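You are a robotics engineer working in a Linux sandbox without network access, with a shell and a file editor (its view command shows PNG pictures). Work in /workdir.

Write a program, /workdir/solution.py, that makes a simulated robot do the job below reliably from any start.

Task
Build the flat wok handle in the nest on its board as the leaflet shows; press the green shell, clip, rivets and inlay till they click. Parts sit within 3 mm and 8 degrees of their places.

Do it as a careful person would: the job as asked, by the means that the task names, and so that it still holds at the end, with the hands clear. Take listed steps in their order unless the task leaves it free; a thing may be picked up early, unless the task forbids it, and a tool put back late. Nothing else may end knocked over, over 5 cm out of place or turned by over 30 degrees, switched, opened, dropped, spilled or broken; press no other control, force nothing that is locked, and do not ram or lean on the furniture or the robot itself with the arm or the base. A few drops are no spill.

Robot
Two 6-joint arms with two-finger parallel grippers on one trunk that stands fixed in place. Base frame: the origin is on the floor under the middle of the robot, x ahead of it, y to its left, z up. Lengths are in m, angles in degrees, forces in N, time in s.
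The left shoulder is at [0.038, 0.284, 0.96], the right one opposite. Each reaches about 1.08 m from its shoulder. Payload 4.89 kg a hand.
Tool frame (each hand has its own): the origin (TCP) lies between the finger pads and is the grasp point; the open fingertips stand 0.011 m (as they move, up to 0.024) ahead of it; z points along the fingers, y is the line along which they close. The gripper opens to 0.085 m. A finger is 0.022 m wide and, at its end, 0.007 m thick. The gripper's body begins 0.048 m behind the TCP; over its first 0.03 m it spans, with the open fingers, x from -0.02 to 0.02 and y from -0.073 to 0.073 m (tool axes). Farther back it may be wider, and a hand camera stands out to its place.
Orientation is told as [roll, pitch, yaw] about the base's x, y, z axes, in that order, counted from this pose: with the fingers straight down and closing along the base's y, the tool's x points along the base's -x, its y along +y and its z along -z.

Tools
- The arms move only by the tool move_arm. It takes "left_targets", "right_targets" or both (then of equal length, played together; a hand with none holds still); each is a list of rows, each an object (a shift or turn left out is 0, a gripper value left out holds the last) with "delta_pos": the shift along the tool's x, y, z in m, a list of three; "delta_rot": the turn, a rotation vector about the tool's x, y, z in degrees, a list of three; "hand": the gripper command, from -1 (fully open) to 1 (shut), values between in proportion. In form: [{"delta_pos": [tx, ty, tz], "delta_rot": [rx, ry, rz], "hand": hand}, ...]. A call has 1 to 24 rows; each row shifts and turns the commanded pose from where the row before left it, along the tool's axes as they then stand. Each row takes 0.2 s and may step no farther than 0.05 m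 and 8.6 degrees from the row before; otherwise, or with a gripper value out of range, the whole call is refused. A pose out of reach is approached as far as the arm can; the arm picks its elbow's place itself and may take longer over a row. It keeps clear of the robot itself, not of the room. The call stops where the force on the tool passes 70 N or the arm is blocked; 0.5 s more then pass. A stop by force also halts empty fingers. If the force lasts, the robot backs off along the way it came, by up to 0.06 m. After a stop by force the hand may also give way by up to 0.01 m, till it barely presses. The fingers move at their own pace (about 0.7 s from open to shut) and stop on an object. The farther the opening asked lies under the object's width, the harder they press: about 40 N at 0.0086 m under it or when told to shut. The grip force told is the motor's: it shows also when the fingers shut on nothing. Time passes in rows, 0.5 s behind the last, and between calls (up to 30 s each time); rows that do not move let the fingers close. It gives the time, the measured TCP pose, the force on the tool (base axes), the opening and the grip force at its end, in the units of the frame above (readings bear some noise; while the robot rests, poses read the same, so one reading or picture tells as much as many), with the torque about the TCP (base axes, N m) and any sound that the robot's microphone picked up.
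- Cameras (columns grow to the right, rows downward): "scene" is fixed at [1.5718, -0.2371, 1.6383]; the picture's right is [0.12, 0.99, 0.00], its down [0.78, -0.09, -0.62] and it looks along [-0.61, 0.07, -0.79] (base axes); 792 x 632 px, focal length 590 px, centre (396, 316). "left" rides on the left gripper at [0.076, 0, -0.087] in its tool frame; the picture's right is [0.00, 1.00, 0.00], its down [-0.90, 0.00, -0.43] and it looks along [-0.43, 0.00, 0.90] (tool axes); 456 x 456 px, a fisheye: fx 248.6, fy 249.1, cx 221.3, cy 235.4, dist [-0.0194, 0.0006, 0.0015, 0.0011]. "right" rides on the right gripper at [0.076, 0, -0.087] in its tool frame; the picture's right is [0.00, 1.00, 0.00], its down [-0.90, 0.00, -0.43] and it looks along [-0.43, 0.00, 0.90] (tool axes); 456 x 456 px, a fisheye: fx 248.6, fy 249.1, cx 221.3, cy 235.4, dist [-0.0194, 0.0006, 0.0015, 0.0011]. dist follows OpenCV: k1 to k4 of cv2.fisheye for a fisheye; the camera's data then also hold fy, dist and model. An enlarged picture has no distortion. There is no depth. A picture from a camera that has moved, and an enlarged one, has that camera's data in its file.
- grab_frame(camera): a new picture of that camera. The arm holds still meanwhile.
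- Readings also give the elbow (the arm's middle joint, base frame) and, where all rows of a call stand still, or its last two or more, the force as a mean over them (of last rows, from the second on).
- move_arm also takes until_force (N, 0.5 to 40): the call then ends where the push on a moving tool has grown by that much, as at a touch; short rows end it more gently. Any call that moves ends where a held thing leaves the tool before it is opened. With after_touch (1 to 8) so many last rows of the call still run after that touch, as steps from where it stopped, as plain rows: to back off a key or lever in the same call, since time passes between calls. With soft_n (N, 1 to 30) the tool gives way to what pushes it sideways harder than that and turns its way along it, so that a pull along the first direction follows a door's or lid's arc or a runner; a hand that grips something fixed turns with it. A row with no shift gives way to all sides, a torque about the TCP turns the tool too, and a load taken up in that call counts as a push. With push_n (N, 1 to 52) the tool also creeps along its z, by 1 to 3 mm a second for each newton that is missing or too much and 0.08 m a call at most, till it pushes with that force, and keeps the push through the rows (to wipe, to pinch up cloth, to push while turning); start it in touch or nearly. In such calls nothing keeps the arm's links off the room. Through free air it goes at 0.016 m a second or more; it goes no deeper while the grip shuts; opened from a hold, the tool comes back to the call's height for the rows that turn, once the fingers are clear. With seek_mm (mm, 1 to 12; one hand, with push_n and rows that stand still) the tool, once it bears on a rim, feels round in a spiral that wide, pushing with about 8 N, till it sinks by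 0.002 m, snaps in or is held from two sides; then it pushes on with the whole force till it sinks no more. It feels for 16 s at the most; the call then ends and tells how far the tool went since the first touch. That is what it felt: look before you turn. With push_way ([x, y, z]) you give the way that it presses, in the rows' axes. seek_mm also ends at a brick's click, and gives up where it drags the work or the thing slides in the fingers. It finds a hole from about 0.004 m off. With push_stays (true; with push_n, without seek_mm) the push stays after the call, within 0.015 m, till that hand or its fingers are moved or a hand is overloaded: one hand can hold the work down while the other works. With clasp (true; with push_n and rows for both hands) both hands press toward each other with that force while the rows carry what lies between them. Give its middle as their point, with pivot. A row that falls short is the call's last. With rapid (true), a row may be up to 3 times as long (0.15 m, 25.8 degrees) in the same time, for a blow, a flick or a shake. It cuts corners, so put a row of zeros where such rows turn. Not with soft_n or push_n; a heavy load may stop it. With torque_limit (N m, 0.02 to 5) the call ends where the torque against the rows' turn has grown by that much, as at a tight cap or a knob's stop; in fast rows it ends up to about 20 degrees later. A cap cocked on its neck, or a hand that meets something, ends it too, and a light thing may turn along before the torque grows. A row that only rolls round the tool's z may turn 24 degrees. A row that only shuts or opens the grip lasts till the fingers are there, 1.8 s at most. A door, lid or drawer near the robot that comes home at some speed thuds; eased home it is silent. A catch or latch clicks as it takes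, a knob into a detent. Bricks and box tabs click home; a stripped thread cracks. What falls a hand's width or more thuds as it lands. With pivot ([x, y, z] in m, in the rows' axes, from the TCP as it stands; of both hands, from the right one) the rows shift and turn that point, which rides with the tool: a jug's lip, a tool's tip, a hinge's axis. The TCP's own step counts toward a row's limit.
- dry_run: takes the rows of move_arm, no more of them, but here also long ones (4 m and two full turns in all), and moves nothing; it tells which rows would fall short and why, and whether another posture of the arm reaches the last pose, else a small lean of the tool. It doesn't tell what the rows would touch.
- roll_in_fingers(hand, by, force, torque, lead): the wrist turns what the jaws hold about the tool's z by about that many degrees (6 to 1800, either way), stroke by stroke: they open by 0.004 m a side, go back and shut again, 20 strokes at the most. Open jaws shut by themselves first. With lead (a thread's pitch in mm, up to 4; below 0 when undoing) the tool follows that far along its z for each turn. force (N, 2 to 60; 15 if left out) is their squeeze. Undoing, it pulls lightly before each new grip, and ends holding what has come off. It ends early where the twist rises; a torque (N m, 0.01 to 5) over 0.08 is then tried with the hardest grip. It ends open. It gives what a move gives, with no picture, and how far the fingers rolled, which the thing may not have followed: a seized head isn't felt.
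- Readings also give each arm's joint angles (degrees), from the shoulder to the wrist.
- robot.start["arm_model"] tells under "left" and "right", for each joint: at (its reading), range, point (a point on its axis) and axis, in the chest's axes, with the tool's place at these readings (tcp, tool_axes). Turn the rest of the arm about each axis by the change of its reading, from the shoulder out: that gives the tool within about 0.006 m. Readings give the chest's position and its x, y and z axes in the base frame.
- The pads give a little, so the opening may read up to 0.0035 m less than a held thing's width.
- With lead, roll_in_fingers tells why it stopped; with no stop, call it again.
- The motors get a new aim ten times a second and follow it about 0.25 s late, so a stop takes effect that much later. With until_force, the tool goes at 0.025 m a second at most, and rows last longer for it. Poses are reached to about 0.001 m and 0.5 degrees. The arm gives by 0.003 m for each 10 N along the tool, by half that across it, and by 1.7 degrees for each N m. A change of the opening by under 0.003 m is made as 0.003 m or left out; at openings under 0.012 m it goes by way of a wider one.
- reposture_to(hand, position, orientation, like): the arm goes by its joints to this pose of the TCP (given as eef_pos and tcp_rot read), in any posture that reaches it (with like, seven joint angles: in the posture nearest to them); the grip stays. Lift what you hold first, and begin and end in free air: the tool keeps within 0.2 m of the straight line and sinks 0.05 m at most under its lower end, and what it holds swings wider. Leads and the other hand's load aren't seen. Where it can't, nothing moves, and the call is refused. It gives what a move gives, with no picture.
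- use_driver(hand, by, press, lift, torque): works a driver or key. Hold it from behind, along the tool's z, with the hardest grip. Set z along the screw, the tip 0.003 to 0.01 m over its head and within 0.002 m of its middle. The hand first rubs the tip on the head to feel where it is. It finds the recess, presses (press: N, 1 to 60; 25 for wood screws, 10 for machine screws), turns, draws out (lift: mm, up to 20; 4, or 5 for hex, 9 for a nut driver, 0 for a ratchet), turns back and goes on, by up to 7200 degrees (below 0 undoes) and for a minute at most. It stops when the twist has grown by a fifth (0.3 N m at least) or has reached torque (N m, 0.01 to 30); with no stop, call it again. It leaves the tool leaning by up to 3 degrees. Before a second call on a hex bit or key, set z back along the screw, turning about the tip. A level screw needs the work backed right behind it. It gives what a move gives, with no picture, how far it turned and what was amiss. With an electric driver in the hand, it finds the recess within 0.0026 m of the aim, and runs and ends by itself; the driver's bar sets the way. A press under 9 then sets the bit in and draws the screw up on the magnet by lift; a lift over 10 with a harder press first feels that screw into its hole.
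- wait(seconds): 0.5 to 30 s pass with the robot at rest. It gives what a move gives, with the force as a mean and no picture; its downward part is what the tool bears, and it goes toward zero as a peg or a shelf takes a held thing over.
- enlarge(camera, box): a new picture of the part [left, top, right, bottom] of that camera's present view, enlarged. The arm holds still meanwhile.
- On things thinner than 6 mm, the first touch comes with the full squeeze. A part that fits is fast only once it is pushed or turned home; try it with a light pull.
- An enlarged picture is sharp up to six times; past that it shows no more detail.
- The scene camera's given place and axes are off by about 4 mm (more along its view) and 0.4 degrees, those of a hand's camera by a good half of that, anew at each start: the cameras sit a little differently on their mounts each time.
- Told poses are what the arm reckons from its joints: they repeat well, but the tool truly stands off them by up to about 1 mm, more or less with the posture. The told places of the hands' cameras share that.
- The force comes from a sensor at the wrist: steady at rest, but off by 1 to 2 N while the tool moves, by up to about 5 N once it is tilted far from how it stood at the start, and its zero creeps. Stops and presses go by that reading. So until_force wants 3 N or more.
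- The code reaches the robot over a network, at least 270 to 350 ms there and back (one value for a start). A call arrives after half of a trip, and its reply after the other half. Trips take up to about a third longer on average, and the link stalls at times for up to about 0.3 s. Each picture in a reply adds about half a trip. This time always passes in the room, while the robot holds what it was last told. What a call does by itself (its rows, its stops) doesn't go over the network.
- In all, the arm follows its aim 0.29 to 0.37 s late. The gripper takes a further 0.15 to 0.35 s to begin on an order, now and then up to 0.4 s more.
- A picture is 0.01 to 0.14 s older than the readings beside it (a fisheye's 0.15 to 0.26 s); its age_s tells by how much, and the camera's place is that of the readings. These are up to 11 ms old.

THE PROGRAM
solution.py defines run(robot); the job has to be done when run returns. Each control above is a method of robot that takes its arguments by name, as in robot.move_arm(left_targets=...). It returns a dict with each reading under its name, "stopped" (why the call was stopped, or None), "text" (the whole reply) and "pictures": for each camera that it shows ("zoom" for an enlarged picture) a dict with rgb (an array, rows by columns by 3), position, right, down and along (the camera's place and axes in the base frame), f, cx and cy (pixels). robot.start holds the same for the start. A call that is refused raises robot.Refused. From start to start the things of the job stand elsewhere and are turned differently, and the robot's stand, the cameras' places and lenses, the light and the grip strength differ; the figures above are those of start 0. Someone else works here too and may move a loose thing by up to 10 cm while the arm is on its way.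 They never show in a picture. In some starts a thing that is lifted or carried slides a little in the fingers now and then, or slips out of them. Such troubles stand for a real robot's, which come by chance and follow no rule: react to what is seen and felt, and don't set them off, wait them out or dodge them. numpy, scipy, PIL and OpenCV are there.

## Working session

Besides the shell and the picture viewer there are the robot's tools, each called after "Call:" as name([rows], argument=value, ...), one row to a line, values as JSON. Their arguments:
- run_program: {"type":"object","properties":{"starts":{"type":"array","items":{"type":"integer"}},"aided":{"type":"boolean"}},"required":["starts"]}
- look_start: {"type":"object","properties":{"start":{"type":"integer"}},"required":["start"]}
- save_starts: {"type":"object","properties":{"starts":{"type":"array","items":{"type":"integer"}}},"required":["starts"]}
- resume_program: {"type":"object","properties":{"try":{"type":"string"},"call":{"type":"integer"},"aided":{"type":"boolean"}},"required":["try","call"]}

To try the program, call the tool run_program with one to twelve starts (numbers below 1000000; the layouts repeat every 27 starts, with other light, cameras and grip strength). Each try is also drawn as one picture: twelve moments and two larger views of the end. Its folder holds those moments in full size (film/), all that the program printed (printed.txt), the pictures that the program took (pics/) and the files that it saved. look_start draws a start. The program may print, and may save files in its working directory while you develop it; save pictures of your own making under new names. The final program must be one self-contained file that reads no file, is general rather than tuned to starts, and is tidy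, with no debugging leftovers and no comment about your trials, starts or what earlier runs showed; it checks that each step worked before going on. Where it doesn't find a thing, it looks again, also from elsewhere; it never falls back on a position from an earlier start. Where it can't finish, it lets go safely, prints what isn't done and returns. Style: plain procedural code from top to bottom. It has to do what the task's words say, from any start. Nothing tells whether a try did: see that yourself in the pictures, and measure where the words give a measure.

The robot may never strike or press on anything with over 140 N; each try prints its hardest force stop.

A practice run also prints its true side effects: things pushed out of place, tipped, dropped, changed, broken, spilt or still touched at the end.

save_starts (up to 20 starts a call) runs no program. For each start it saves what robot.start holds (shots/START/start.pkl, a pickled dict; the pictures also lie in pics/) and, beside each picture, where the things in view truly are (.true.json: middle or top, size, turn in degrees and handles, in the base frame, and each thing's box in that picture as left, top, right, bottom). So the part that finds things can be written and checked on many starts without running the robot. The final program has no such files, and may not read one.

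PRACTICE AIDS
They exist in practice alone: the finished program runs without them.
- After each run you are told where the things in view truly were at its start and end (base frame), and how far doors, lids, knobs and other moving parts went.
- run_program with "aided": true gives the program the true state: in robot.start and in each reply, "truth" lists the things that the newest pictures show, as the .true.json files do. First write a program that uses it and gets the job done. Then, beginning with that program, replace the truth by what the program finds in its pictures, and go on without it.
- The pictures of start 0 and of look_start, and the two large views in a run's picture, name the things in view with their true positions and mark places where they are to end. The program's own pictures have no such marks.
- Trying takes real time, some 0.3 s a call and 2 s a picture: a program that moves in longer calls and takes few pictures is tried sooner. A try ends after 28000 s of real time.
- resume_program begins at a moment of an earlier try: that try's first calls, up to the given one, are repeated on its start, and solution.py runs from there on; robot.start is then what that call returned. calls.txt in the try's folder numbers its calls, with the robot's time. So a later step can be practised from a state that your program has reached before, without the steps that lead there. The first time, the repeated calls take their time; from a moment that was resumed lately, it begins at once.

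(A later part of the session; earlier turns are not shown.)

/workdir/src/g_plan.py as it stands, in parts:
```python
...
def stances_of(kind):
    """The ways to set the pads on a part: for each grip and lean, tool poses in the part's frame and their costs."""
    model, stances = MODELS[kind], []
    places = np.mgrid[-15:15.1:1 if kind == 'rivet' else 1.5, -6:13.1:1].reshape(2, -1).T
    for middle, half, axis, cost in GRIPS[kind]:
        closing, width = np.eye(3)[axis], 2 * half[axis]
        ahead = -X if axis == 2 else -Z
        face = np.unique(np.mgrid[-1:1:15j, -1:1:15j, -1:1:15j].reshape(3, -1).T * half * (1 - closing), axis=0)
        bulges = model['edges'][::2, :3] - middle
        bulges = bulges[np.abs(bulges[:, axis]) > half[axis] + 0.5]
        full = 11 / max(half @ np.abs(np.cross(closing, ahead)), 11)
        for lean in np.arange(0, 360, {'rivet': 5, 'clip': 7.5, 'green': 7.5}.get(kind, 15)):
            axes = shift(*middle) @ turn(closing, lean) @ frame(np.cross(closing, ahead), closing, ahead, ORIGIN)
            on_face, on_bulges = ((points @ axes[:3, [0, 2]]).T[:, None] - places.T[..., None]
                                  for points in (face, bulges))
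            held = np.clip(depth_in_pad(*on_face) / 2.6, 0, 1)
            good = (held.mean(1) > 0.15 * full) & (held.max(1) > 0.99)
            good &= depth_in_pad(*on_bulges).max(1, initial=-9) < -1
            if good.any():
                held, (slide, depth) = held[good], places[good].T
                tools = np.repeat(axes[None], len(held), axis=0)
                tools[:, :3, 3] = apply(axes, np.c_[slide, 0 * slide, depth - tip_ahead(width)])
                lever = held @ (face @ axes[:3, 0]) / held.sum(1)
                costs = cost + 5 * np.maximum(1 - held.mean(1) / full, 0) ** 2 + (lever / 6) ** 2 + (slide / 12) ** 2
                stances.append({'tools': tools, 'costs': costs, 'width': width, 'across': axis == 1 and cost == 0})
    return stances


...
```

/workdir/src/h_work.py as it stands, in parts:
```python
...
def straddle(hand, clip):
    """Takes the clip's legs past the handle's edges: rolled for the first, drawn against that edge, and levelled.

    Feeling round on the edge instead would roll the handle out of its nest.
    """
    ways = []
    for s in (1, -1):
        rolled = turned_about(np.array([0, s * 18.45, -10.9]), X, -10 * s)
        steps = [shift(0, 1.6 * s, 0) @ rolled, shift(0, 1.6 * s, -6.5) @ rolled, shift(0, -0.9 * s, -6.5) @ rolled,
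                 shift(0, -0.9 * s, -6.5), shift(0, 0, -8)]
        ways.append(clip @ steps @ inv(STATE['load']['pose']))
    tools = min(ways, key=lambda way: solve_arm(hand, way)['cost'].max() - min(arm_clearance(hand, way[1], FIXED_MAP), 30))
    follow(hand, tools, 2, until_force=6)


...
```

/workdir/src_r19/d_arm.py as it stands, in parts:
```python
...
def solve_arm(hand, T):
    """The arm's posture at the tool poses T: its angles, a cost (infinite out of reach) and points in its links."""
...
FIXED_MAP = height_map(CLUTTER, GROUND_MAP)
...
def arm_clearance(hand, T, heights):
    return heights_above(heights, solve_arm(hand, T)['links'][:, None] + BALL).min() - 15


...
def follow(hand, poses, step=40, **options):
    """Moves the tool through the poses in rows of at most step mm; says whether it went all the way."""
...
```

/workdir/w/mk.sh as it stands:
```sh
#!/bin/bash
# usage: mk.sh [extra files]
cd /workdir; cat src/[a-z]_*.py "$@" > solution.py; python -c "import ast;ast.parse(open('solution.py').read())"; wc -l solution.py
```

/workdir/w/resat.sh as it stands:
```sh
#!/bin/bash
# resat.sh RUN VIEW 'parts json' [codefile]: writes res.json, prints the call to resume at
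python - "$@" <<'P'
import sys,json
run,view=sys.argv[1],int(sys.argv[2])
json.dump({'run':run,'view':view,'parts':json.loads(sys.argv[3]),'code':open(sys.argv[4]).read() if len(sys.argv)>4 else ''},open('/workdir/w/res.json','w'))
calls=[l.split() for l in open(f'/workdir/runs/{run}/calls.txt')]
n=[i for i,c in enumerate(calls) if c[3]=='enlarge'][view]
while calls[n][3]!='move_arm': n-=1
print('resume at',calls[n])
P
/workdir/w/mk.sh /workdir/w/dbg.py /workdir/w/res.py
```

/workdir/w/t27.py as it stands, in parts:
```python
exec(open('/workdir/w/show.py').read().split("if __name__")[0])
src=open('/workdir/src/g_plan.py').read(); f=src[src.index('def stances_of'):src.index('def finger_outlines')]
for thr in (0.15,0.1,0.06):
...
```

```bash
cd /workdir && cat src/c_fit.py src/f_find.py
```

```text
# ---------------------------------------------------------------- fitting models to the edges in pictures

STATE = {}
MOUNT = {'left': np.eye(4), 'right': np.eye(4)}
WOOD, USUAL_WOOD = {}, np.array([5.33, 5.24, 5.04])
CLEAR_EDGE = 200


def make_view(picture, camera):
    """A picture with its camera and its colour gradients, scaled to the picture's grain."""
    rgb = np.array(picture['rgb'], np.uint8)
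    image = cv2.GaussianBlur(np.log(np.float32(rgb) + 30), (0, 0), 1.0)
    gx, gy = cv2.Scharr(image, -1, 1, 0) / 32, cv2.Scharr(image, -1, 0, 1) / 32
    level = max(0.012, 3.5 * float(np.median(np.sqrt((gx * gx + gy * gy).sum(2)))))
    told = frame(picture['right'], picture['down'], picture['along'], 1000 * np.array(picture['position']))
    told[:3, :3] = Rotation.from_matrix(told[:3, :3]).as_matrix()
    gx, gy = (np.int16(np.round(CLEAR_EDGE / level * g)) for g in (gx, gy))
    return {'rgb': rgb, 'gx': gx, 'gy': gy, 'camera': camera, 'told': told, 'f': picture['f'],
            'centre': np.array([picture['cx'], picture['cy']]) - 0.5, 'screens': [], 'likeness': {}, 'maps': {}}


def camera_pose(view):
    return view['told'] @ MOUNT[view['camera']]


def project(view, points):
    q = apply(inv(camera_pose(view)), points)
    return q[..., :2] / np.maximum(q[..., 2:], 1) * view['f'] + view['centre']


def sample(image, pixels):
    pixels = pixels.astype(np.float32)
    return cv2.remap(image, pixels[..., 0], pixels[..., 1], cv2.INTER_LINEAR, borderMode=cv2.BORDER_CONSTANT)


def in_picture(view, pixels, margin=3):
    (height, width), x, y = view['rgb'].shape[:2], pixels[..., 0], pixels[..., 1]
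    return (x > margin) & (y > margin) & (x < width - 1 - margin) & (y < height - 1 - margin)


def ramp(values, zero, one):
    return np.clip((values - zero) / (one - zero), 0, 1)


def likeness(view, colour):
    """How much each pixel looks like that colour (0 to 1), judged against the board's wood."""
    if colour not in view['likeness']:
        logs = np.log(cv2.GaussianBlur(np.float32(view['rgb']), (0, 0), 0.8) + 12)
        logs = logs - WOOD.get(view['camera'], USUAL_WOOD)
        light, red, yellow = logs.mean(2), logs[..., 0] - logs[..., 1], logs[..., 1] - logs[..., 2]
        warm, untinted = red + yellow, ramp(red, -0.28, -0.2) * ramp(red, 0.3, 0.15)
        pale = ramp(warm, -0.05, -0.18) * untinted * ramp(light, -1, -0.6)
        black = ramp(light + 2.5 * warm, -0.7, -1.1) * untinted * ramp(light, -0.2, -0.45)
        green, glare = ramp(red, -0.14, -0.3) * ramp(yellow, -0.2, -0.1), 0.7 * pale * ramp(light, -0.4, -0.1)
        view['likeness'][colour] = {
            'pale': pale, 'black': black, 'neutral': np.maximum(pale, black), 'green': np.maximum(green, glare),
            'red': ramp(red - yellow, 0.2, 0.6), 'brass': ramp(yellow, 0.15, 0.35)}[colour].astype(np.float32)
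    return view['likeness'][colour]


def colour_fit(sort, inner, outer):
    """How well the likeness on the two sides of an edge suits its sort."""
    suits = np.where(sort == BORDER, inner * (1 - 0.65 * outer), np.where(sort == INSIDE, np.minimum(inner, outer), 1))
    return 0.1 + 0.9 * suits


def draw_edges(model, T, view, crop=True):
    """The model's visible edge samples at pose T: places in the model and the camera, pixels, normals and so on."""
    eye = camera_pose(view)
    M = inv(eye) @ T
    origin = inv(M)[:3, 3]
    key = tuple(np.round(np.r_[40 * unit(origin), 8 * np.log(np.linalg.norm(origin)), 4 * T[2, :3]]))
    if len(model['seen from']) > 1500:
        model['seen from'].clear()
    if key not in model['seen from']:
        model['seen from'][key] = visible_edges(model, origin, T[2, :3])
    points, tangents, lengths, sorts = model['seen from'][key]
    q, t = apply(M, points), tangents @ M[:3, :3].T
    depth = np.maximum(q[:, 2:], 1)
    pixels = q[:, :2] / depth * view['f'] + view['centre']
    along = t[:, :2] - q[:, :2] / depth * t[:, 2:]
    keep = q[:, 2] > 20
    if crop:
        keep &= in_picture(view, pixels) & ~hidden(apply(T, points), eye[:3, 3], view['screens'])
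    edges = {'points': points, 'seen': q, 'pixels': pixels, 'normals': unit(along)[:, ::-1] * [1, -1],
             'lengths': lengths * np.linalg.norm(along, axis=1), 'sorts': sorts}
    return {key: values[keep] for key, values in edges.items()}


def match_edges(view, colour, edges, reach, beside):
    """Offset along each normal to the likeliest edge within reach (pixels), and how clear that edge is (0 to 1)."""
    normals, steps = np.float32(edges['normals']), np.arange(-np.ceil(reach) - 1, np.ceil(reach) + 2, dtype=np.float32)
    line = np.float32(edges['pixels'])[:, None] + steps[:, None] * normals[:, None]
    nx, ny = normals[:, :1, None], normals[:, 1:, None]
    side = normals[:, None, ::-1] * np.float32([1, -1])
    gx, gy = (np.float32(sample(view[g], line - side) + sample(view[g], line + side)) / CLEAR_EDGE
              for g in ('gx', 'gy'))
    across, along = (np.sqrt(np.einsum('ijk,ijk->ij', g, g)) / 2 for g in (gx * nx + gy * ny, gy * nx - gx * ny))
    left, here, right = across[:, :-2], across[:, 1:-1], across[:, 2:]
    strength = np.where((here > left) & (here >= right), np.maximum(here - 1.5 * along[:, 1:-1], 0), 0)
    suits = colour_fit(edges['sorts'][:, None], *(sample(likeness(view, colour), line[:, 1:-1] + k * normals[:, None])
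                                                  for k in (-beside, beside)))
    best = np.argmax(np.minimum(strength, 12) ** 0.6 * suits * np.exp(-(steps[1:-1] / reach) ** 2), axis=1)
    pick = np.arange(len(best)), best
    fine = 0.5 * (left - right)[pick] / np.minimum((left - 2 * here + right)[pick], -1e-6)
    return steps[1:-1][best] + np.clip(fine, -0.5, 0.5), np.clip(strength[pick] - 0.4, 0, 1) * suits[pick]


def edge_equations(model, T, view, reach):
    """Misfits (mm), weights, the misfits' derivatives by the model's twist and by the camera's, and full weights."""
    edges = draw_edges(model, T, view)
    points, q, normals = edges['points'], edges['seen'], edges['normals']
    if len(points) < 4:
        return np.zeros(0), np.zeros(0), np.zeros((0, 6)), np.zeros((0, 6)), np.zeros(0)
    scale = view['f'] / q[:, 2]
    reach = max(reach * scale.mean(), 1.8)
    offset, clear = match_edges(view, model['colour'], edges, reach, float(max(2, 0.7 * scale.mean())))
    normal = np.c_[normals, -dot(normals, q[:, :2]) / q[:, 2]]
    own = normal @ (inv(camera_pose(view)) @ T)[:3, :3]
    full = edges['lengths'] * np.where(edges['sorts'] == BORDER, 1, 0.5)
    weight = full * clear / (1 + (offset / (0.5 * reach)) ** 2)
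    return offset / scale, weight, np.hstack([own, cross(points, own)]), -np.hstack([normal, cross(q, normal)]), full


def stiffness_of(T, spread, axes=np.eye(4)):
    """The stiffness that holds pose T within spread (3 x mm, 3 x degrees) along the given axes."""
    R = np.kron(np.eye(2), axes[:3, :3].T @ T[:3, :3])
    return R.T @ np.diag(1 / np.r_[spread[:3], np.radians(spread[3:])] ** 2) @ R


def fit(model, T, views, stiffness, reaches, anchor, slack):
    """The pose near T that lays the model's edges on those of the views, held to the anchor by the stiffness.

    Each camera may stand about slack mm off its reckoned place; the views are given back with their places mended.
    """
    offsets, mended = np.zeros((len(views), 2)), views
    for reach in reaches:
        A = np.eye(6 + offsets.size) / slack ** 2
        A[:6, :6] = stiffness
        b = A @ np.r_[to_twist(inv(T) @ anchor), -offsets.ravel()]
        for i, view in enumerate(mended):
            misfit, weight, by_pose, by_camera, full = edge_equations(model, T, view, reach)
            weight *= 80 / max(full.sum(), 80) / reach
            J, at = np.c_[by_pose, by_camera[:, :2]], np.r_[:6, 6 + 2 * i, 7 + 2 * i]
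            A[np.ix_(at, at)] += J.T * weight @ J
            b[at] += J.T * weight @ misfit
        step = np.linalg.solve(A + np.diag(np.r_[0.1, 0.1, 0.1, 3, 3, 3, np.zeros(offsets.size)]), b)
        T, offsets = T @ from_twist(step[:6]), offsets + step[6:].reshape(-1, 2)
        mended = [dict(view, told=view['told'] @ shift(*offset, 0)) for view, offset in zip(views, offsets)]
    return T, mended


def support(model, T, views, reach=0.7):
    """The share of the model's visible edges that the views show.

    A model's least length of edges counts in any pose, lest its plain back seem to fit better than its patterned face.
    """
    found = total = 0.0
    for view in views:
        _, weight, _, _, full = edge_equations(model, T, view, reach)
        found, total = found + weight.sum(), total + full.sum()
    return found / (max(total, model.get('least', 0) * len(views)) + 3)


def edge_maps(view, colour, cell):
    """Coarse maps of where the view has edges of each sort and of each of 16 directions, in cells of so many pixels."""
    if (colour, cell) not in view['maps']:
        power = np.float32(view['gx']) ** 2 + np.float32(view['gy']) ** 2
        gx, gy = (np.take_along_axis(view[g], power.argmax(2)[..., None], 2)[..., 0] for g in ('gx', 'gy'))
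        y, x = np.nonzero(cv2.Canny(gx, gy, 0.25 * CLEAR_EDGE, 0.55 * CLEAR_EDGE, L2gradient=True))
        clear = np.clip(np.sqrt(power[y, x].sum(1)) / CLEAR_EDGE - 0.4, 0, 1)
        normals, angle = unit(np.float32(np.c_[gx[y, x], gy[y, x]])), np.arctan2(gy[y, x], gx[y, x]) * 8 / np.pi
        sides = [likeness(view, colour)[tuple(np.clip(np.round(np.c_[x, y] + k * normals).astype(int), 0,
                                                      np.array(gx.shape[::-1]) - 1).T[::-1])] for k in (-2, 2)]
        maps = np.zeros((3, 16, gx.shape[0] // cell + 1, gx.shape[1] // cell + 1), np.uint8)
        for sort, flip, k in np.ndindex(3, 2, 3):
            way = np.round(angle).astype(int) + k - 1
            value = clear * np.clip(1.7 - np.abs(way - angle), 0, 1) * colour_fit(sort, sides[flip], sides[1 - flip])
            np.maximum.at(maps[sort], ((way + 8 * flip) % 16, y // cell, x // cell), np.uint8(255 * value))
        flat = maps.reshape(-1, maps.shape[-1])
        near, far = (cv2.dilate(flat, np.ones((n, n), np.uint8)) for n in (3, 5))
        blend = cv2.addWeighted(cv2.addWeighted(flat, 0.35, near, 0.45, 0), 1, far, 0.2, 0)
        view['maps'][colour, cell] = blend.reshape(maps.shape)
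    return view['maps'][colour, cell]


def sweep(model, T, view, offsets, grain, count=60):
    """How much of the model's edges the view shows to about grain mm, and of how much, for T shifted by each offset."""
    edges = draw_edges(model, T, view, crop=np.abs(offsets).max() < 15)
    if len(edges['lengths']) < 4:
        return np.zeros((2, len(offsets)))
    weights = np.cumsum(edges['lengths'] * np.where(edges['sorts'] == BORDER, 1, 0.5))
    picks = np.searchsorted(weights, (np.arange(count) + 0.5) / count * weights[-1])
    cell = min((2, 3, 5, 8), key=lambda size: abs(size - grain * view['f'] / edges['seen'][picks, 2].mean()))
    maps = edge_maps(view, model['colour'], cell)
    height, width = maps.shape[2:]
    lens = np.c_[np.diag([view['f'], view['f'], cell])[:, :2], np.r_[view['centre'] + 0.5, cell]] / cell
    moves = np.float32(lens @ (offsets @ camera_pose(view)[:3, :3]).T)
    x, y, z = np.float32(lens @ edges['seen'][picks].T)[..., None] + moves[:, None]
    x, y = np.int32(x / z), np.int32(y / z)
    inside = (x > 0) & (y > 0) & (x < width - 1) & (y < height - 1)
    way = np.round(np.arctan2(*edges['normals'][picks].T[::-1]) * 8 / np.pi).astype(int) % 16
    first_row = np.int32((16 * edges['sorts'][picks] + way) * height)
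    found = maps.take((first_row[:, None] + y) * width + x, mode='clip') * inside
    return np.array([found.sum(0, np.int32) / 255, 0.15 * count + 0.85 * inside.sum(0, np.int32)]) * weights[-1] / count


def best_of(fits):
    return max(fits, key=lambda result: result[1], default=(None, 0))


def settle(model, T, views, spread, axes=np.eye(4), tries=8):
    """The best of several fits within spread (3 x mm, 3 x degrees, along the axes) of pose T, and its support."""
    random, spread = np.random.default_rng(0), np.array(spread, float)
    stiffness, grain = stiffness_of(T, spread, axes), np.clip(spread[:3].max() / 4, 0.8, 2)
    starts = []
    for i in range(tries):
        angles = np.radians(spread[3:] * random.uniform(-1, 1, 3) * (i > 0))
        turned = from_twist(np.r_[0, 0, 0, axes[:3, :3] @ angles]) @ T
        turned[:3, 3] = T[:3, 3]
        offsets = spread[:3] * random.uniform(-1, 1, (300, 3)) @ axes[:3, :3].T
        found, total = sum(sweep(model, turned, view, offsets, grain) for view in views)
        scores = found / (total + 3)
        starts.append((scores.max(), shift(*offsets[np.argmax(scores)]) @ turned))
    starts = [T] + [pose for _, pose in sorted(starts, key=lambda start: -start[0])[:2]]
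    slack = 0.5 if len(views) > 1 else 0.01
    fits = [fit(model, pose, views, stiffness, (2, 1.5, 1), T, slack) for pose in starts]
    pose = max(fits, key=lambda result: support(model, *result, 1))[0]
    pose, mended = fit(model, pose, views, stiffness, (1.2, 1, 0.6, 0.6, 0.5), T, slack)
    return pose, support(model, pose, mended)


# ---------------------------------------------------------------- finding the loose parts

# How each kind can lie: the turn that lays it so, and the span of headings that look different.
USUAL_RESTS = {'inlay': [(turn(X, 0), 180)], 'green': [(turn(X, 0), 360)], 'white': [(turn(X, 0), 180)],
               'balance': [(turn(X, 0), 180)], 'tang': [(turn(X, 0), 360)],
               'clip': [(turn(Y, 90), 360), (turn(X, 0), 180)], 'liner': [(turn(X, 0), 1), (turn(Y, 90), 360)],
               'rivet': [(turn(Y, 94), 360), (turn(Y, 67), 360), (turn(Y, 180), 1)]}
OTHER_RESTS = {'inlay': [(turn(X, 180), 180), (turn(X, 90), 180)],
               'green': [(turn(X, a), 360) for a in (180, 90, -90)],
               'white': [(turn(X, 90), 180), (turn(Y, 90), 180)], 'balance': [(turn(X, 90), 180), (turn(Y, 90), 180)],
               'tang': [(turn(Y, -20) @ turn(X, 180), 360), (turn(Y, -90), 360),
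                        (turn(X, 46), 360), (turn(X, -46), 360)],
               'clip': [(turn(X, 180), 180), (turn(X, 90), 360)], 'liner': [(turn(X, 180), 1)], 'rivet': []}
# The support from which a part counts as found, in the order in which the parts are best told apart.
FOUND = {'inlay': 0.5, 'green': 0.28, 'liner': 0.42, 'rivet': 0.37,
         'white': 0.48, 'tang': 0.37, 'balance': 0.4, 'clip': 0.48}
ROUND, TWO_WAY, HALF_TURN = ('liner', 'rivet'), ('white', 'balance', 'clip', 'inlay'), turn(Z, 180)
MIDDLE = {kind: (model['vertices'].min(0) + model['vertices'].max(0)) / 2 for kind, model in MODELS.items()}
RADIUS = {kind: np.linalg.norm(model['vertices'] - MIDDLE[kind], axis=1).max() for kind, model in MODELS.items()}
BENCH_LOW, BENCH_HIGH = np.array([-345, -150]), np.array([295, 165])
FAR_LOW, FAR_HIGH = np.array([-490, -150]), np.array([380, 230])
STATIONS = ((-0.45, -0.25, 1), (0.3, -0.3, 1)), ((-0.3, 0.15, 1), (0, -0.6, 1))


def middle_of(kind, T):
    return apply(T, MIDDLE[kind])


def turned_about(point, axis, degrees):
    return shift(*point) @ turn(axis, degrees) @ shift(*-point)


def others_than(name):
    return {other: T for other, T in STATE['poses'].items() if other != name}


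def height_of(kind, T):
    """How far the part's lowest point is over the board."""
    return on_board(apply(T, MODELS[kind]['vertices']))[:, 2].min()


def lowered_to(kind, T, level):
    """T, raised or lowered till the part's lowest point is at that height over the board."""
    return shift(0, 0, level - height_of(kind, T)) @ T


def dropped(kind, T):
    """T, raised or lowered till the part touches the board or the bench."""
    return shift(0, 0, -heights_above(GROUND_MAP, apply(T, MODELS[kind]['edges'][:, :3])).min()) @ T


def levelled(kind, T):
    """T, turned about the part's middle into the nearest ways in which it can lie on a level top."""
    up = T[2, :3]
    ups = np.array([rest[2, :3] for rest, _ in USUAL_RESTS[kind] + OTHER_RESTS[kind]])
    if kind in ROUND:
        ups = np.c_[np.outer(np.hypot(ups[:, 0], ups[:, 1]), unit(up[:2])), ups[:, 2]]
    elif kind in TWO_WAY:
        ups = np.unique(np.round(np.vstack([ups, ups * [-1, -1, 1]]), 6), axis=0)
    nearest = ups[np.argmax(ups @ up)]
    return [turned_about(middle_of(kind, T), np.cross(now, Z), angle_between(now, Z)) @ T
            for now in ups[angle_between(ups, nearest) < 30] @ T[:3, :3].T]


def either_way_up(kind, poses):
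    """The poses, and for a part whose outline is the same upside down also these."""
    return poses + [T @ turn(X, 180) for T in poses if kind in ('liner', 'inlay')]


def examine(kind, T, views, off, twist, doubt=0.5):
    """The pose of a part that lies within about off mm and twist degrees of T, and the support for it."""
    model, flats, middle = MODELS[kind], levelled(kind, T), on_board(middle_of(kind, T))
    beyond = np.abs(middle[:2]) - BOARD_HALF
    possible = {0: beyond.max() < off + 2, -BOARD_THICKNESS: beyond.max() > -off}
    starts = [lowered_to(kind, flat, level) for flat in flats for level in possible if possible[level]]
    if kind == 'inlay' and dropped(kind, flats[0])[2, 3] > starts[0][2, 3] + 1:
        starts.append(dropped(kind, flats[0]))
    best, score = best_of(settle(model, start, views, (off, off, 0.3, 0.3, 0.3, twist))
                          for start in either_way_up(kind, starts))
    rim = -off < beyond.max() < RADIUS[kind] + off or -8 < beyond.max() < 0
    if rim or score < doubt:
        outward = STATE['board'][:3, :2] @ (np.sign(middle[:2]) * (beyond == beyond.max()))
        leaning = [dropped(kind, turned_about(middle_of(kind, T), np.cross(Z, outward), tilt) @ flats[0])
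                   for tilt in (15, 30)]
        for start in [T] + (leaning if rim else []):
            pose, tilted = settle(model, start, views, (off, off, 3, 7, 7, twist), tries=5)
            tilted -= 0.04 + 0.02 * max(abs(dropped(kind, pose)[2, 3] - pose[2, 3]) - 2, 0)
            if tilted > score:
                best, score = pose, tilted
    if kind == 'green':
        ends_swapped = [best @ shift(x, 0, 0) @ HALF_TURN for x in (0, 26)]
        return best_of([(best, score)] + [settle(model, pose, views, (2, 2, 0.3, 0.3, 0.3, 1), tries=2)
                                          for pose in ends_swapped])
    if kind == 'inlay':
        by_stripes = [best @ shift(STRIPE_PITCH * k, 0, 0) for k in range(-4, 5)]
        best = max(by_stripes, key=lambda pose: support(model, pose, views, 1.2))
        return settle(model, best, views, (1, 1, 0.3, 0.3, 0.3, 1), tries=1)
    return best, score


def free_spots(name, low, high):
    """A grid of places on the board and bench (board frame), and which of them no other part is known to take."""
    low, high = np.maximum(low, FAR_LOW), np.minimum(high, FAR_HIGH)
    x, y = np.meshgrid(np.arange(low[0], high[0], 3), np.arange(low[1], high[1], 3), indexing='ij')
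    beside_board = (np.abs(x) >= BOARD_HALF[0]) | (np.abs(y) >= BOARD_HALF[1])
    spots = np.stack([x, y, -BOARD_THICKNESS * beside_board], -1)
    others = height_map(solids_of(others_than(name)))
    return spots, heights_above(others, apply(STATE['board'], spots)) > 0


def lies_of(kind, rests):
    """The part's poses in these rests at all headings, with its middle at the origin."""
    return [turn(Z, heading) @ rest @ shift(*-MIDDLE[kind])
            for rest, span in rests for heading in np.arange(0, span, min(300 / RADIUS[kind], 20))]


def sweep_score(kind, sums):
    return sums[0] / (sums[1] + 2 * RADIUS[kind])


def proposals(name, views, low, high, rests, count, lean=None):
    """The poses between two corners (board frame) where the views look most like the part.

    With lean, the part is tilted that way, as it is where it lies half on the board and half on the bench.
    """
    kind = kind_of(name)
    model, (grid, free) = MODELS[kind], free_spots(name, low, high)
    if lean is not None:
        grid[..., 2] = -BOARD_THICKNESS
    spots = apply(STATE['board'], grid[free])
    sights, coloured = [], np.zeros(len(spots), bool)
    for view in views:
        pixels, eye = project(view, spots + 8 * Z), camera_pose(view)[:3, 3]
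        inside = np.flatnonzero(in_picture(view, pixels, 0))
        inside = inside[~hidden(spots[inside], eye, view['screens'])]
        if len(inside):
            size = int((13 if kind == 'clip' else 6) * view['f'] / np.linalg.norm(spots[inside].mean(0) - eye))
            patches = cv2.GaussianBlur(likeness(view, model['colour']), (0, 0), 1)
            patches = cv2.dilate(patches, np.ones((2 * size + 1,) * 2, np.uint8))
            coloured[inside] |= sample(patches, pixels[inside, None])[:, 0] > 0.4
            sights.append((view, inside))
    sights = [(view, inside[coloured[inside]]) for view, inside in sights if coloured[inside].any()]
    if not sights or not rests:
        return []
    axes = STATE['board'] if lean is None else STATE['board'] @ lean
    lies = [shift(*-axes[:3, 3]) @ lowered_to(kind, axes @ lie, 0) for lie in lies_of(kind, rests)]
    best, turns = np.full(len(spots), -np.inf), np.zeros(len(spots), int)
    for i, lie in enumerate(lies):
        sums = np.zeros((2, len(spots)))
        for view, inside in sights:
            centre = spots[inside].mean(0)
            sums[:, inside] += sweep(model, shift(*centre) @ lie, view, spots[inside] - centre, 1.8, 40)
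        scores = np.where(coloured, sweep_score(kind, sums), -np.inf)
        turns[scores > best], best = i, np.maximum(best, scores)
    table, index = np.full(free.shape, -np.inf), np.zeros(free.shape, int)
    table[free], index[free] = best, np.arange(len(spots))
    return [shift(*spots[index[cell]]) @ lies[turns[index[cell]]]
            for cell in peaks(table, count, 4) if table[cell] > 0.75 * table.max()]


def views_of(kind, T, views):
    return [view for view in views if in_picture(view, project(view, apply(T, MODELS[kind]['vertices']))).mean() > 0.3]


def ranked(name, fits):
    """The fits with the best first, but for those that lie on another part of that colour."""
    kind = kind_of(name)
    taken = np.reshape([middle_of(kind_of(other), T) for other, T in others_than(name).items()
                        if MODELS[kind_of(other)]['colour'] == MODELS[kind]['colour']], (-1, 3))
    fits = [(T, score) for T, score in fits if (np.linalg.norm(taken - middle_of(kind, T), axis=1) > 9).all()]
    return sorted(fits, key=lambda result: -result[1])


def fits_from(name, starts, views):
    kind = kind_of(name)
    return ranked(name, [examine(kind, T, views_of(kind, T, views), 3, 10, 0.3) for T in starts])


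def search(name, views, low, high):
    """Likely poses of the part in the views between two corners (board frame) with their support, the best first."""
    kind = kind_of(name)
    fits = fits_from(name, proposals(name, views, low, high, USUAL_RESTS[kind], 3), views)
    if best_of(fits)[1] < FOUND[kind] + 0.05:
        more = proposals(name, views, low, high, OTHER_RESTS[kind], 2)
        for outward in (X, -X, Y, -Y):
            edge, half = outward[:2] * (BOARD_HALF + 3), np.where(outward[:2], 15, BOARD_HALF + 15)
            more += proposals(name, views, np.maximum(low, edge - half), np.minimum(high, edge + half),
                              USUAL_RESTS[kind][:1], 1, turn(np.cross(Z, outward), 22))
        fits += fits_from(name, more, views)
    for view in views:
        view.update(likeness={}, maps={})
    return ranked(name, fits)


def search_handle(name, views):
    """Likely poses of a part that has fallen onto the handle or leans on it, with their support, the best first."""
    kind, handle = kind_of(name), STATE['poses']['lower']
    model, heights = MODELS[kind], survey_map(others_than(name))['exact']
    offsets = np.mgrid[-111:100:3, -36:37:3, :1].reshape(3, -1).T @ handle[:3, :3].T
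    tilts = [turn(X, angle) for angle in (-50, -25, 0, 25, 50)] + [turn(Y, angle) for angle in (-25, 25)]
    guesses, points = [], model['edges'][::len(model['edges']) // 50, :3]
    for tilt, lie in product(tilts, lies_of(kind, USUAL_RESTS[kind] + OTHER_RESTS[kind])):
        T = handle @ shift(0, 0, 25) @ tilt @ lie
        resting = offsets - heights_above(heights, offsets[:, None] + apply(T, points)).min(1)[:, None] * Z
        scores = sweep_score(kind, sum(sweep(model, T, view, resting, 1.8, 40) for view in views))
        guesses.append((shift(*resting[np.argmax(scores)]) @ T, scores.max()))
    starts = either_way_up(kind, [T for T, _ in ranked(name, guesses)[:10]])
    fits = [settle(model, T, views, (3, 3, 4, 14, 14, 10)) for T in starts]
    return ranked(name, [(T, score) for T, score in fits if heights_above(heights, apply(T, points)).min() > -4])


def bench_views(low, high, stations):
    """Views that cover the bench between two corners (board frame) from each of the stations."""
    board, views = STATE['board'], []
    counts = np.ceil((high - low) / 245).astype(int)
    size = (high - low) / counts
    for toward in stations:
        look_from('right', apply(board, [*(low + high) / 2, 0]), toward, 430, rays=(0, 8), facing=board[:3, 1])
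        for tile in np.ndindex(*counts):
            (x0, y0), (x1, y1) = low + size * tile - 4, low + size * tile + size + 4
            views.append(take_view('right', apply(board, box(x0, x1, y0, y1, 0, 0))))
    return views


def handle_views():
    handle, views = STATE['poses']['lower'], []
    for toward in ((-0.3, -0.3, 1), (0.3, 0.1, 1)):
        look_from('right', handle[:3, 3], toward, 240)
        views.append(take_view('right', apply(handle, SHELL_BOX), 35))
    return views


def survey(names):
    """Finds roughly where these parts lie."""
    views = bench_views(BENCH_LOW, BENCH_HIGH, STATIONS[0])
    for name in names:
        STATE['poses'].pop(name, None)
    for name in sorted(names, key=lambda name: list(FOUND).index(kind_of(name))):
        T, score = best_of(search(name, views, BENCH_LOW, BENCH_HIGH))
        if score > 0.2:
            STATE['poses'][name] = T
```

```bash
cd /workdir && cat w/ed.py && python - <<'P'
exec(open('w/ed.py').read())
import re
s=open('src/g_plan.py').read()
s=s.replace("good = (held.mean(1) > 0.15 * full) & (held.max(1) > 0.99)","good = (held.mean(1) > (0.06 if kind == 'inlay' else 0.15) * full) & (held.max(1) > 0.99)")
open('src/g_plan.py','w').write(s)
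s=open('src/h_work.py').read()
a="""    tools = min(ways, key=lambda way: solve_arm(hand, way)['cost'].max() - min(arm_clearance(hand, way[1], FIXED_MAP), 30))
    follow(hand, tools, 2, until_force=6)
"""
b="""    costs = [solve_arm(hand, way)['cost'].max() - min(arm_clearance(hand, way[1], FIXED_MAP), 30) for way in ways]
    follow(hand, ways[np.argmin(costs)], 2, until_force=6)
"""
assert a in s
s=s.replace(a,b)
open('src/h_work.py','w').write(s)
P
awk 'length>120' src/*.py; cat w/t27.py | head -50; w/resat.sh 019_start229 168 '["inlay"]'; ls runs | tail -20
```

```text
def sub(f,a,b,n=1):
    s=open('/workdir/src/'+f).read(); assert s.count(a)>=1,(f,a); open('/workdir/src/'+f,'w').write(s.replace(a,b) if n==0 else s.replace(a,b,n))
def rep(f,start,end,new):
    s=open('/workdir/src/'+f).read(); a=s.index(start); b=s.index(end,a) if end else len(s); open('/workdir/src/'+f,'w').write(s[:a]+new+s[b:])
exec(open('/workdir/w/show.py').read().split("if __name__")[0])
src=open('/workdir/src/g_plan.py').read(); f=src[src.index('def stances_of'):src.index('def finger_outlines')]
for thr in (0.15,0.1,0.06):
    exec(f.replace('0.15 * full','%g * full'%thr)); STANCES['inlay']=stances_of('inlay')
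    D=dbg('019_start229'); STATE['board']=D['V'][20]['before']['poses']['lower']@inv(NEST); restore(168); close_views=lambda n:[V(168),V(169)]; confirm('inlay',False)
    STATE.update(busy='right',tried=[],detour=np.inf)
    def pick_up(n,p):
        print(thr,{k:p[k] for k in('cost','hand','width','opening','rank')},'tilt %.0f lean %.0f>%.0f'%(angle_between(p['to'][:3,2],Z),angle_between((p['from']@p['grip'])[:3,2],-Z),angle_between((p['to']@p['grip'])[:3,2],-Z)),on_board(p['to'][:3,3])); STATE['poses'][n]=p['to']
    set_down=insert=lambda *a:0; drag=lambda n:print('drag')
    for k in range(3):
        if deviation('inlay')[0]>1: move_part('inlay',60)
resume at ['439', '906.2', 's', 'move_arm']
2079 solution.py
017_start203
018_start107
018_start118
018_start216
018_start217
018_start219
018_start220
018_start222
018_start223
018_start224
019_start118
019_start217
019_start223
019_start225
019_start226
019_start227
019_start228
019_start229
019_start230
021_start226
```

Call:
resume_program(try="019_start229", call=439)

```text
start 229: the program ran to its end; ended at 1067 s after 78 calls; force stops 0; side effects: none; picture: runs/022_start229/film.png
truly, at the start (base frame, m): bracket tang middle [0.799, -0.06, 0.772], turned -172.0 degrees; white heat block middle [0.68, 0.045, 0.765], turned 58.0 degrees; balance block middle [0.786, 0.036, 0.766], turned 78.0 degrees; brass hole liner middle [0.892, -0.048, 0.769], turned -28.0 degrees; green upper shell middle [0.953, -0.185, 0.767], turned 123.0 degrees; steel neck clip middle [0.63, 0.077, 0.762], turned 117.0 degrees; black push rivet middle [0.586, 0.001, 0.765], turned 107.0 degrees; black push rivet middle [0.975, -0.106, 0.765], turned -85.0 degrees; red grip inlay middle [0.643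, -0.021, 0.771], turned -45.0 degrees; wok handle middle [0.744, 0.376, 0.759], turned -39.0 degrees; speckled wok middle [0.947, 0.237, 0.794], turned -29.0 degrees; ring-handled wok middle [0.706, 0.587, 0.825], turned -23.0 degrees; speckled riveted wok middle [0.722, 0.577, 0.806], turned -21.0 degrees; screwdriver middle [0.929, 0.261, 0.773], turned 51.0 degrees; black lower shell middle [0.873, -0.216, 0.766], turned -45.0 degrees
truly, at the end (base frame, m): bracket tang middle [0.829, -0.171, 0.776], turned -45.0 degrees; white heat block middle [0.838, -0.18, 0.772], turned -45.0 degrees; balance block middle [0.879, -0.221, 0.77], turned -46.0 degrees; brass hole liner middle [0.921, -0.262, 0.773], turned 67.0 degrees; green upper shell middle [0.874, -0.216, 0.776], turned -46.0 degrees; steel neck clip middle [0.82, -0.161, 0.774], turned 134.0 degrees; black push rivet middle [0.847, -0.188, 0.782], turned -43.0 degrees; black push rivet middle [0.829, -0.17, 0.782], turned 95.0 degrees; red grip inlay middle [0.883, -0.225, 0.786], turned -46.0 degrees; black lower shell middle [0.874, -0.216, 0.766], turned -45.0 degrees; flat handle leaflet middle [1.174, -0.483, 0.883], turned -44.0 degrees; handle parts board middle [0.817, -0.095, 0.759], turned -45.0 degrees; eye bolt middle [1.115, -0.07, 0.796], turned -45.0 degrees; eye bolt middle [1.086, -0.053, 0.791], turned -45.0 degrees; eye bolt middle [1.14, -0.069, 0.77], turned -45.0 degrees; tie rod end cap middle [1.162, -0.07, 0.794], slid to -0.0 (shut 0.0, open 0.08)
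truly, parts that move: tie rod end cap slides from 0 (shut) to 80 (open) mm: -0 at the start, -0 to -0 on the way, -0 at the end
done 9
```

```bash
cd /workdir && cat w/lg.sh; W=220 w/lg.sh 022_start229 0 2000 | tail -60
```

```text
#!/bin/bash
# lg.sh RUN from to  (clock range)
f=$(ls -d /workdir/runs/$1*)/log.txt; [ -f $f ] || f=$(ls -d /workdir/runs/$1*)/printed.txt
awk -v a=${2:-0} -v b=${3:-99999} '/^\[/{s=$0; sub(/^\[ */,"",s); split(s,p," "); t=p[1]+0} t>=a && t<=b' $f | sed -E 's/^\[ *([0-9]+) +[0-9]+ +[0-9]+ (v[0-9]+)\]/\1 \2/; s/stopped in row ([0-9]+) \((left|right) hand\): touch; the commanded pose now? */touch/; s/\{.until_force.: [0-9]+\} //; s/ \[\]//; s/-0\.0/0/g; s/ 0\.0/ 0/g' | cut -c1-${W:-170}
912 v2 confirm inlay True 0.67 (148.3 3.7 2.7) tilt 180
926 v2     > touch[] F (0.7 0.1 2.2)
926 v2   creep left 3.2 F (0.7 0.1 2.2) gap 0
929 v2     push 4 (917.5 -173.8 788.7) F (0.4 -2.0 4.0)
931 v2 DRAG inlay
943 v6 confirm inlay True 0.69 (148.4 3.3 2.5) tilt 180
943 v6 confirm inlay True 0.69 (148.4 3.3 2.5) tilt 180
952 v6     > touch[] F (0.4 0.1 2.2)
952 v6   creep left 3.3 F (0.4 0.1 2.2) gap 0
955 v6     push 4 (917.5 -173.9 788.7) F (0.5 -3.5 6.2)
957 v6 DRAG inlay
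969 v10 confirm inlay True 0.66 (148.8 3.2 2.5) tilt 180
969 v10 confirm inlay True 0.66 (148.8 3.2 2.5) tilt 180
969 v10 plan inlay 24 0 right cost 16.6 w 70+7.0/7.0 lean 30>60 grip (3.0 0 18.4)
985 v11   creep left 0 F (-0.3 -1.5 -0.3) gap 84.0
989 v11   picked gap 67.1 seen 0.28 off (0.1 0.9 0.2)
995 v12   load (5.0 5.2 5.2) moved (0.6 0 0.1) (0 0.9 0.1) 
1000 v12     > touch[] F (-0.4 -2.6 -0.9)
1000 v12   creep left 3.8 F (-0.4 -2.6 -0.9) gap 67.1
1010 v14 confirm inlay True 0.58 (-85.0 12.2 11.7) tilt 90
1010 v14 plan inlay 2 0 right cost 13.7 w 70+7.0/7.0 lean 15>75 grip (-9.0 0 20.4)
1020 v15   creep left 0 F (0.0 0.6 2.1) gap 84.0
1023 v15   picked gap 67.1 seen 0.92 off (-0.6 0.3 0.2)
1027 v16   load (5.8 9.2 9.3) moved (-3.0 0 4.0) (0.0 1.4 0.1) SLID
1027 v16    handle 0.51 (-0.7 0.3) 01
1030 v17   load (5.2 8.9 9.5) moved (2.6 0 -4.1) (-0.1 -2.2 0.1) SLID
1030 v17    handle 0.60 (0.4 -0.2) 03
1032 v18   load (9.3 9.6 9.6) moved (0.0 0 -0.2) (0 0.1 0) 
1032 v18    handle 0.53 (0.3 -0.1) 01
1035 v18   creep left 0 F (-1.4 -4.3 2.0) gap 70.0
1046 v22   whole   handle 0.42 (0.3 -0.5) 01
1046 v22    handle 0.44 (0 0.1) 02
1046 v22 confirm inlay True 0.91 misfit (0.3 1.7 0.6)(0.3 -0.2 1.7)
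1056 v22     > touch[] F (0.2 0.4 2.9)
1056 v22   creep left 3.8 F (0.2 0.4 2.9) gap 0
1058 v22     > {'push_n': 24} None ['heard: snap'] F (-1.8 1.4 23.8)
1060 v22 press inlay True
1065 v26   whole   handle 0.58 (0.1 0.5) 02
1065 v26    handle 0.68 (-0.1 0) 00
1065 v26 confirm inlay True 0.89 misfit (0.2 0.7 0.5)(0.1 -0.2 0.7)
1065 v26 DONE inlay
1065 v26 end done 9 rss 238
```

View /workdir/runs/022_start229/film.png

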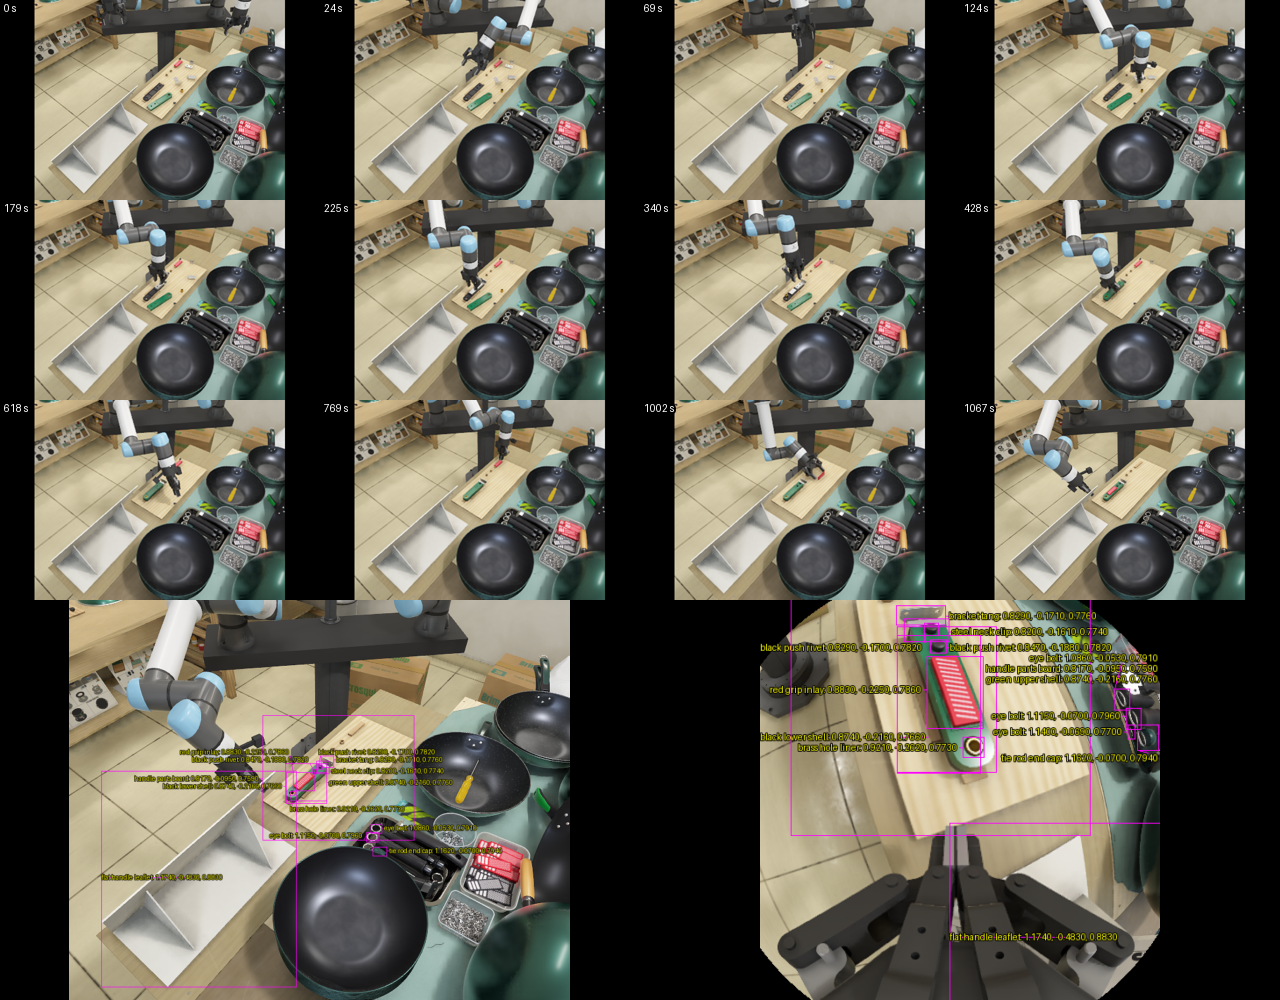

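```bash
cd /workdir && rm -rf src_r22 && cp -r src src_r22 && w/mk.sh w/dbg.py && grep -n "DROPS = \|DROPS$" solution.py | head
```

```text
2058 solution.py
2040:_bring, _rng, DROPS = bring, np.random.default_rng(), 0.0
```

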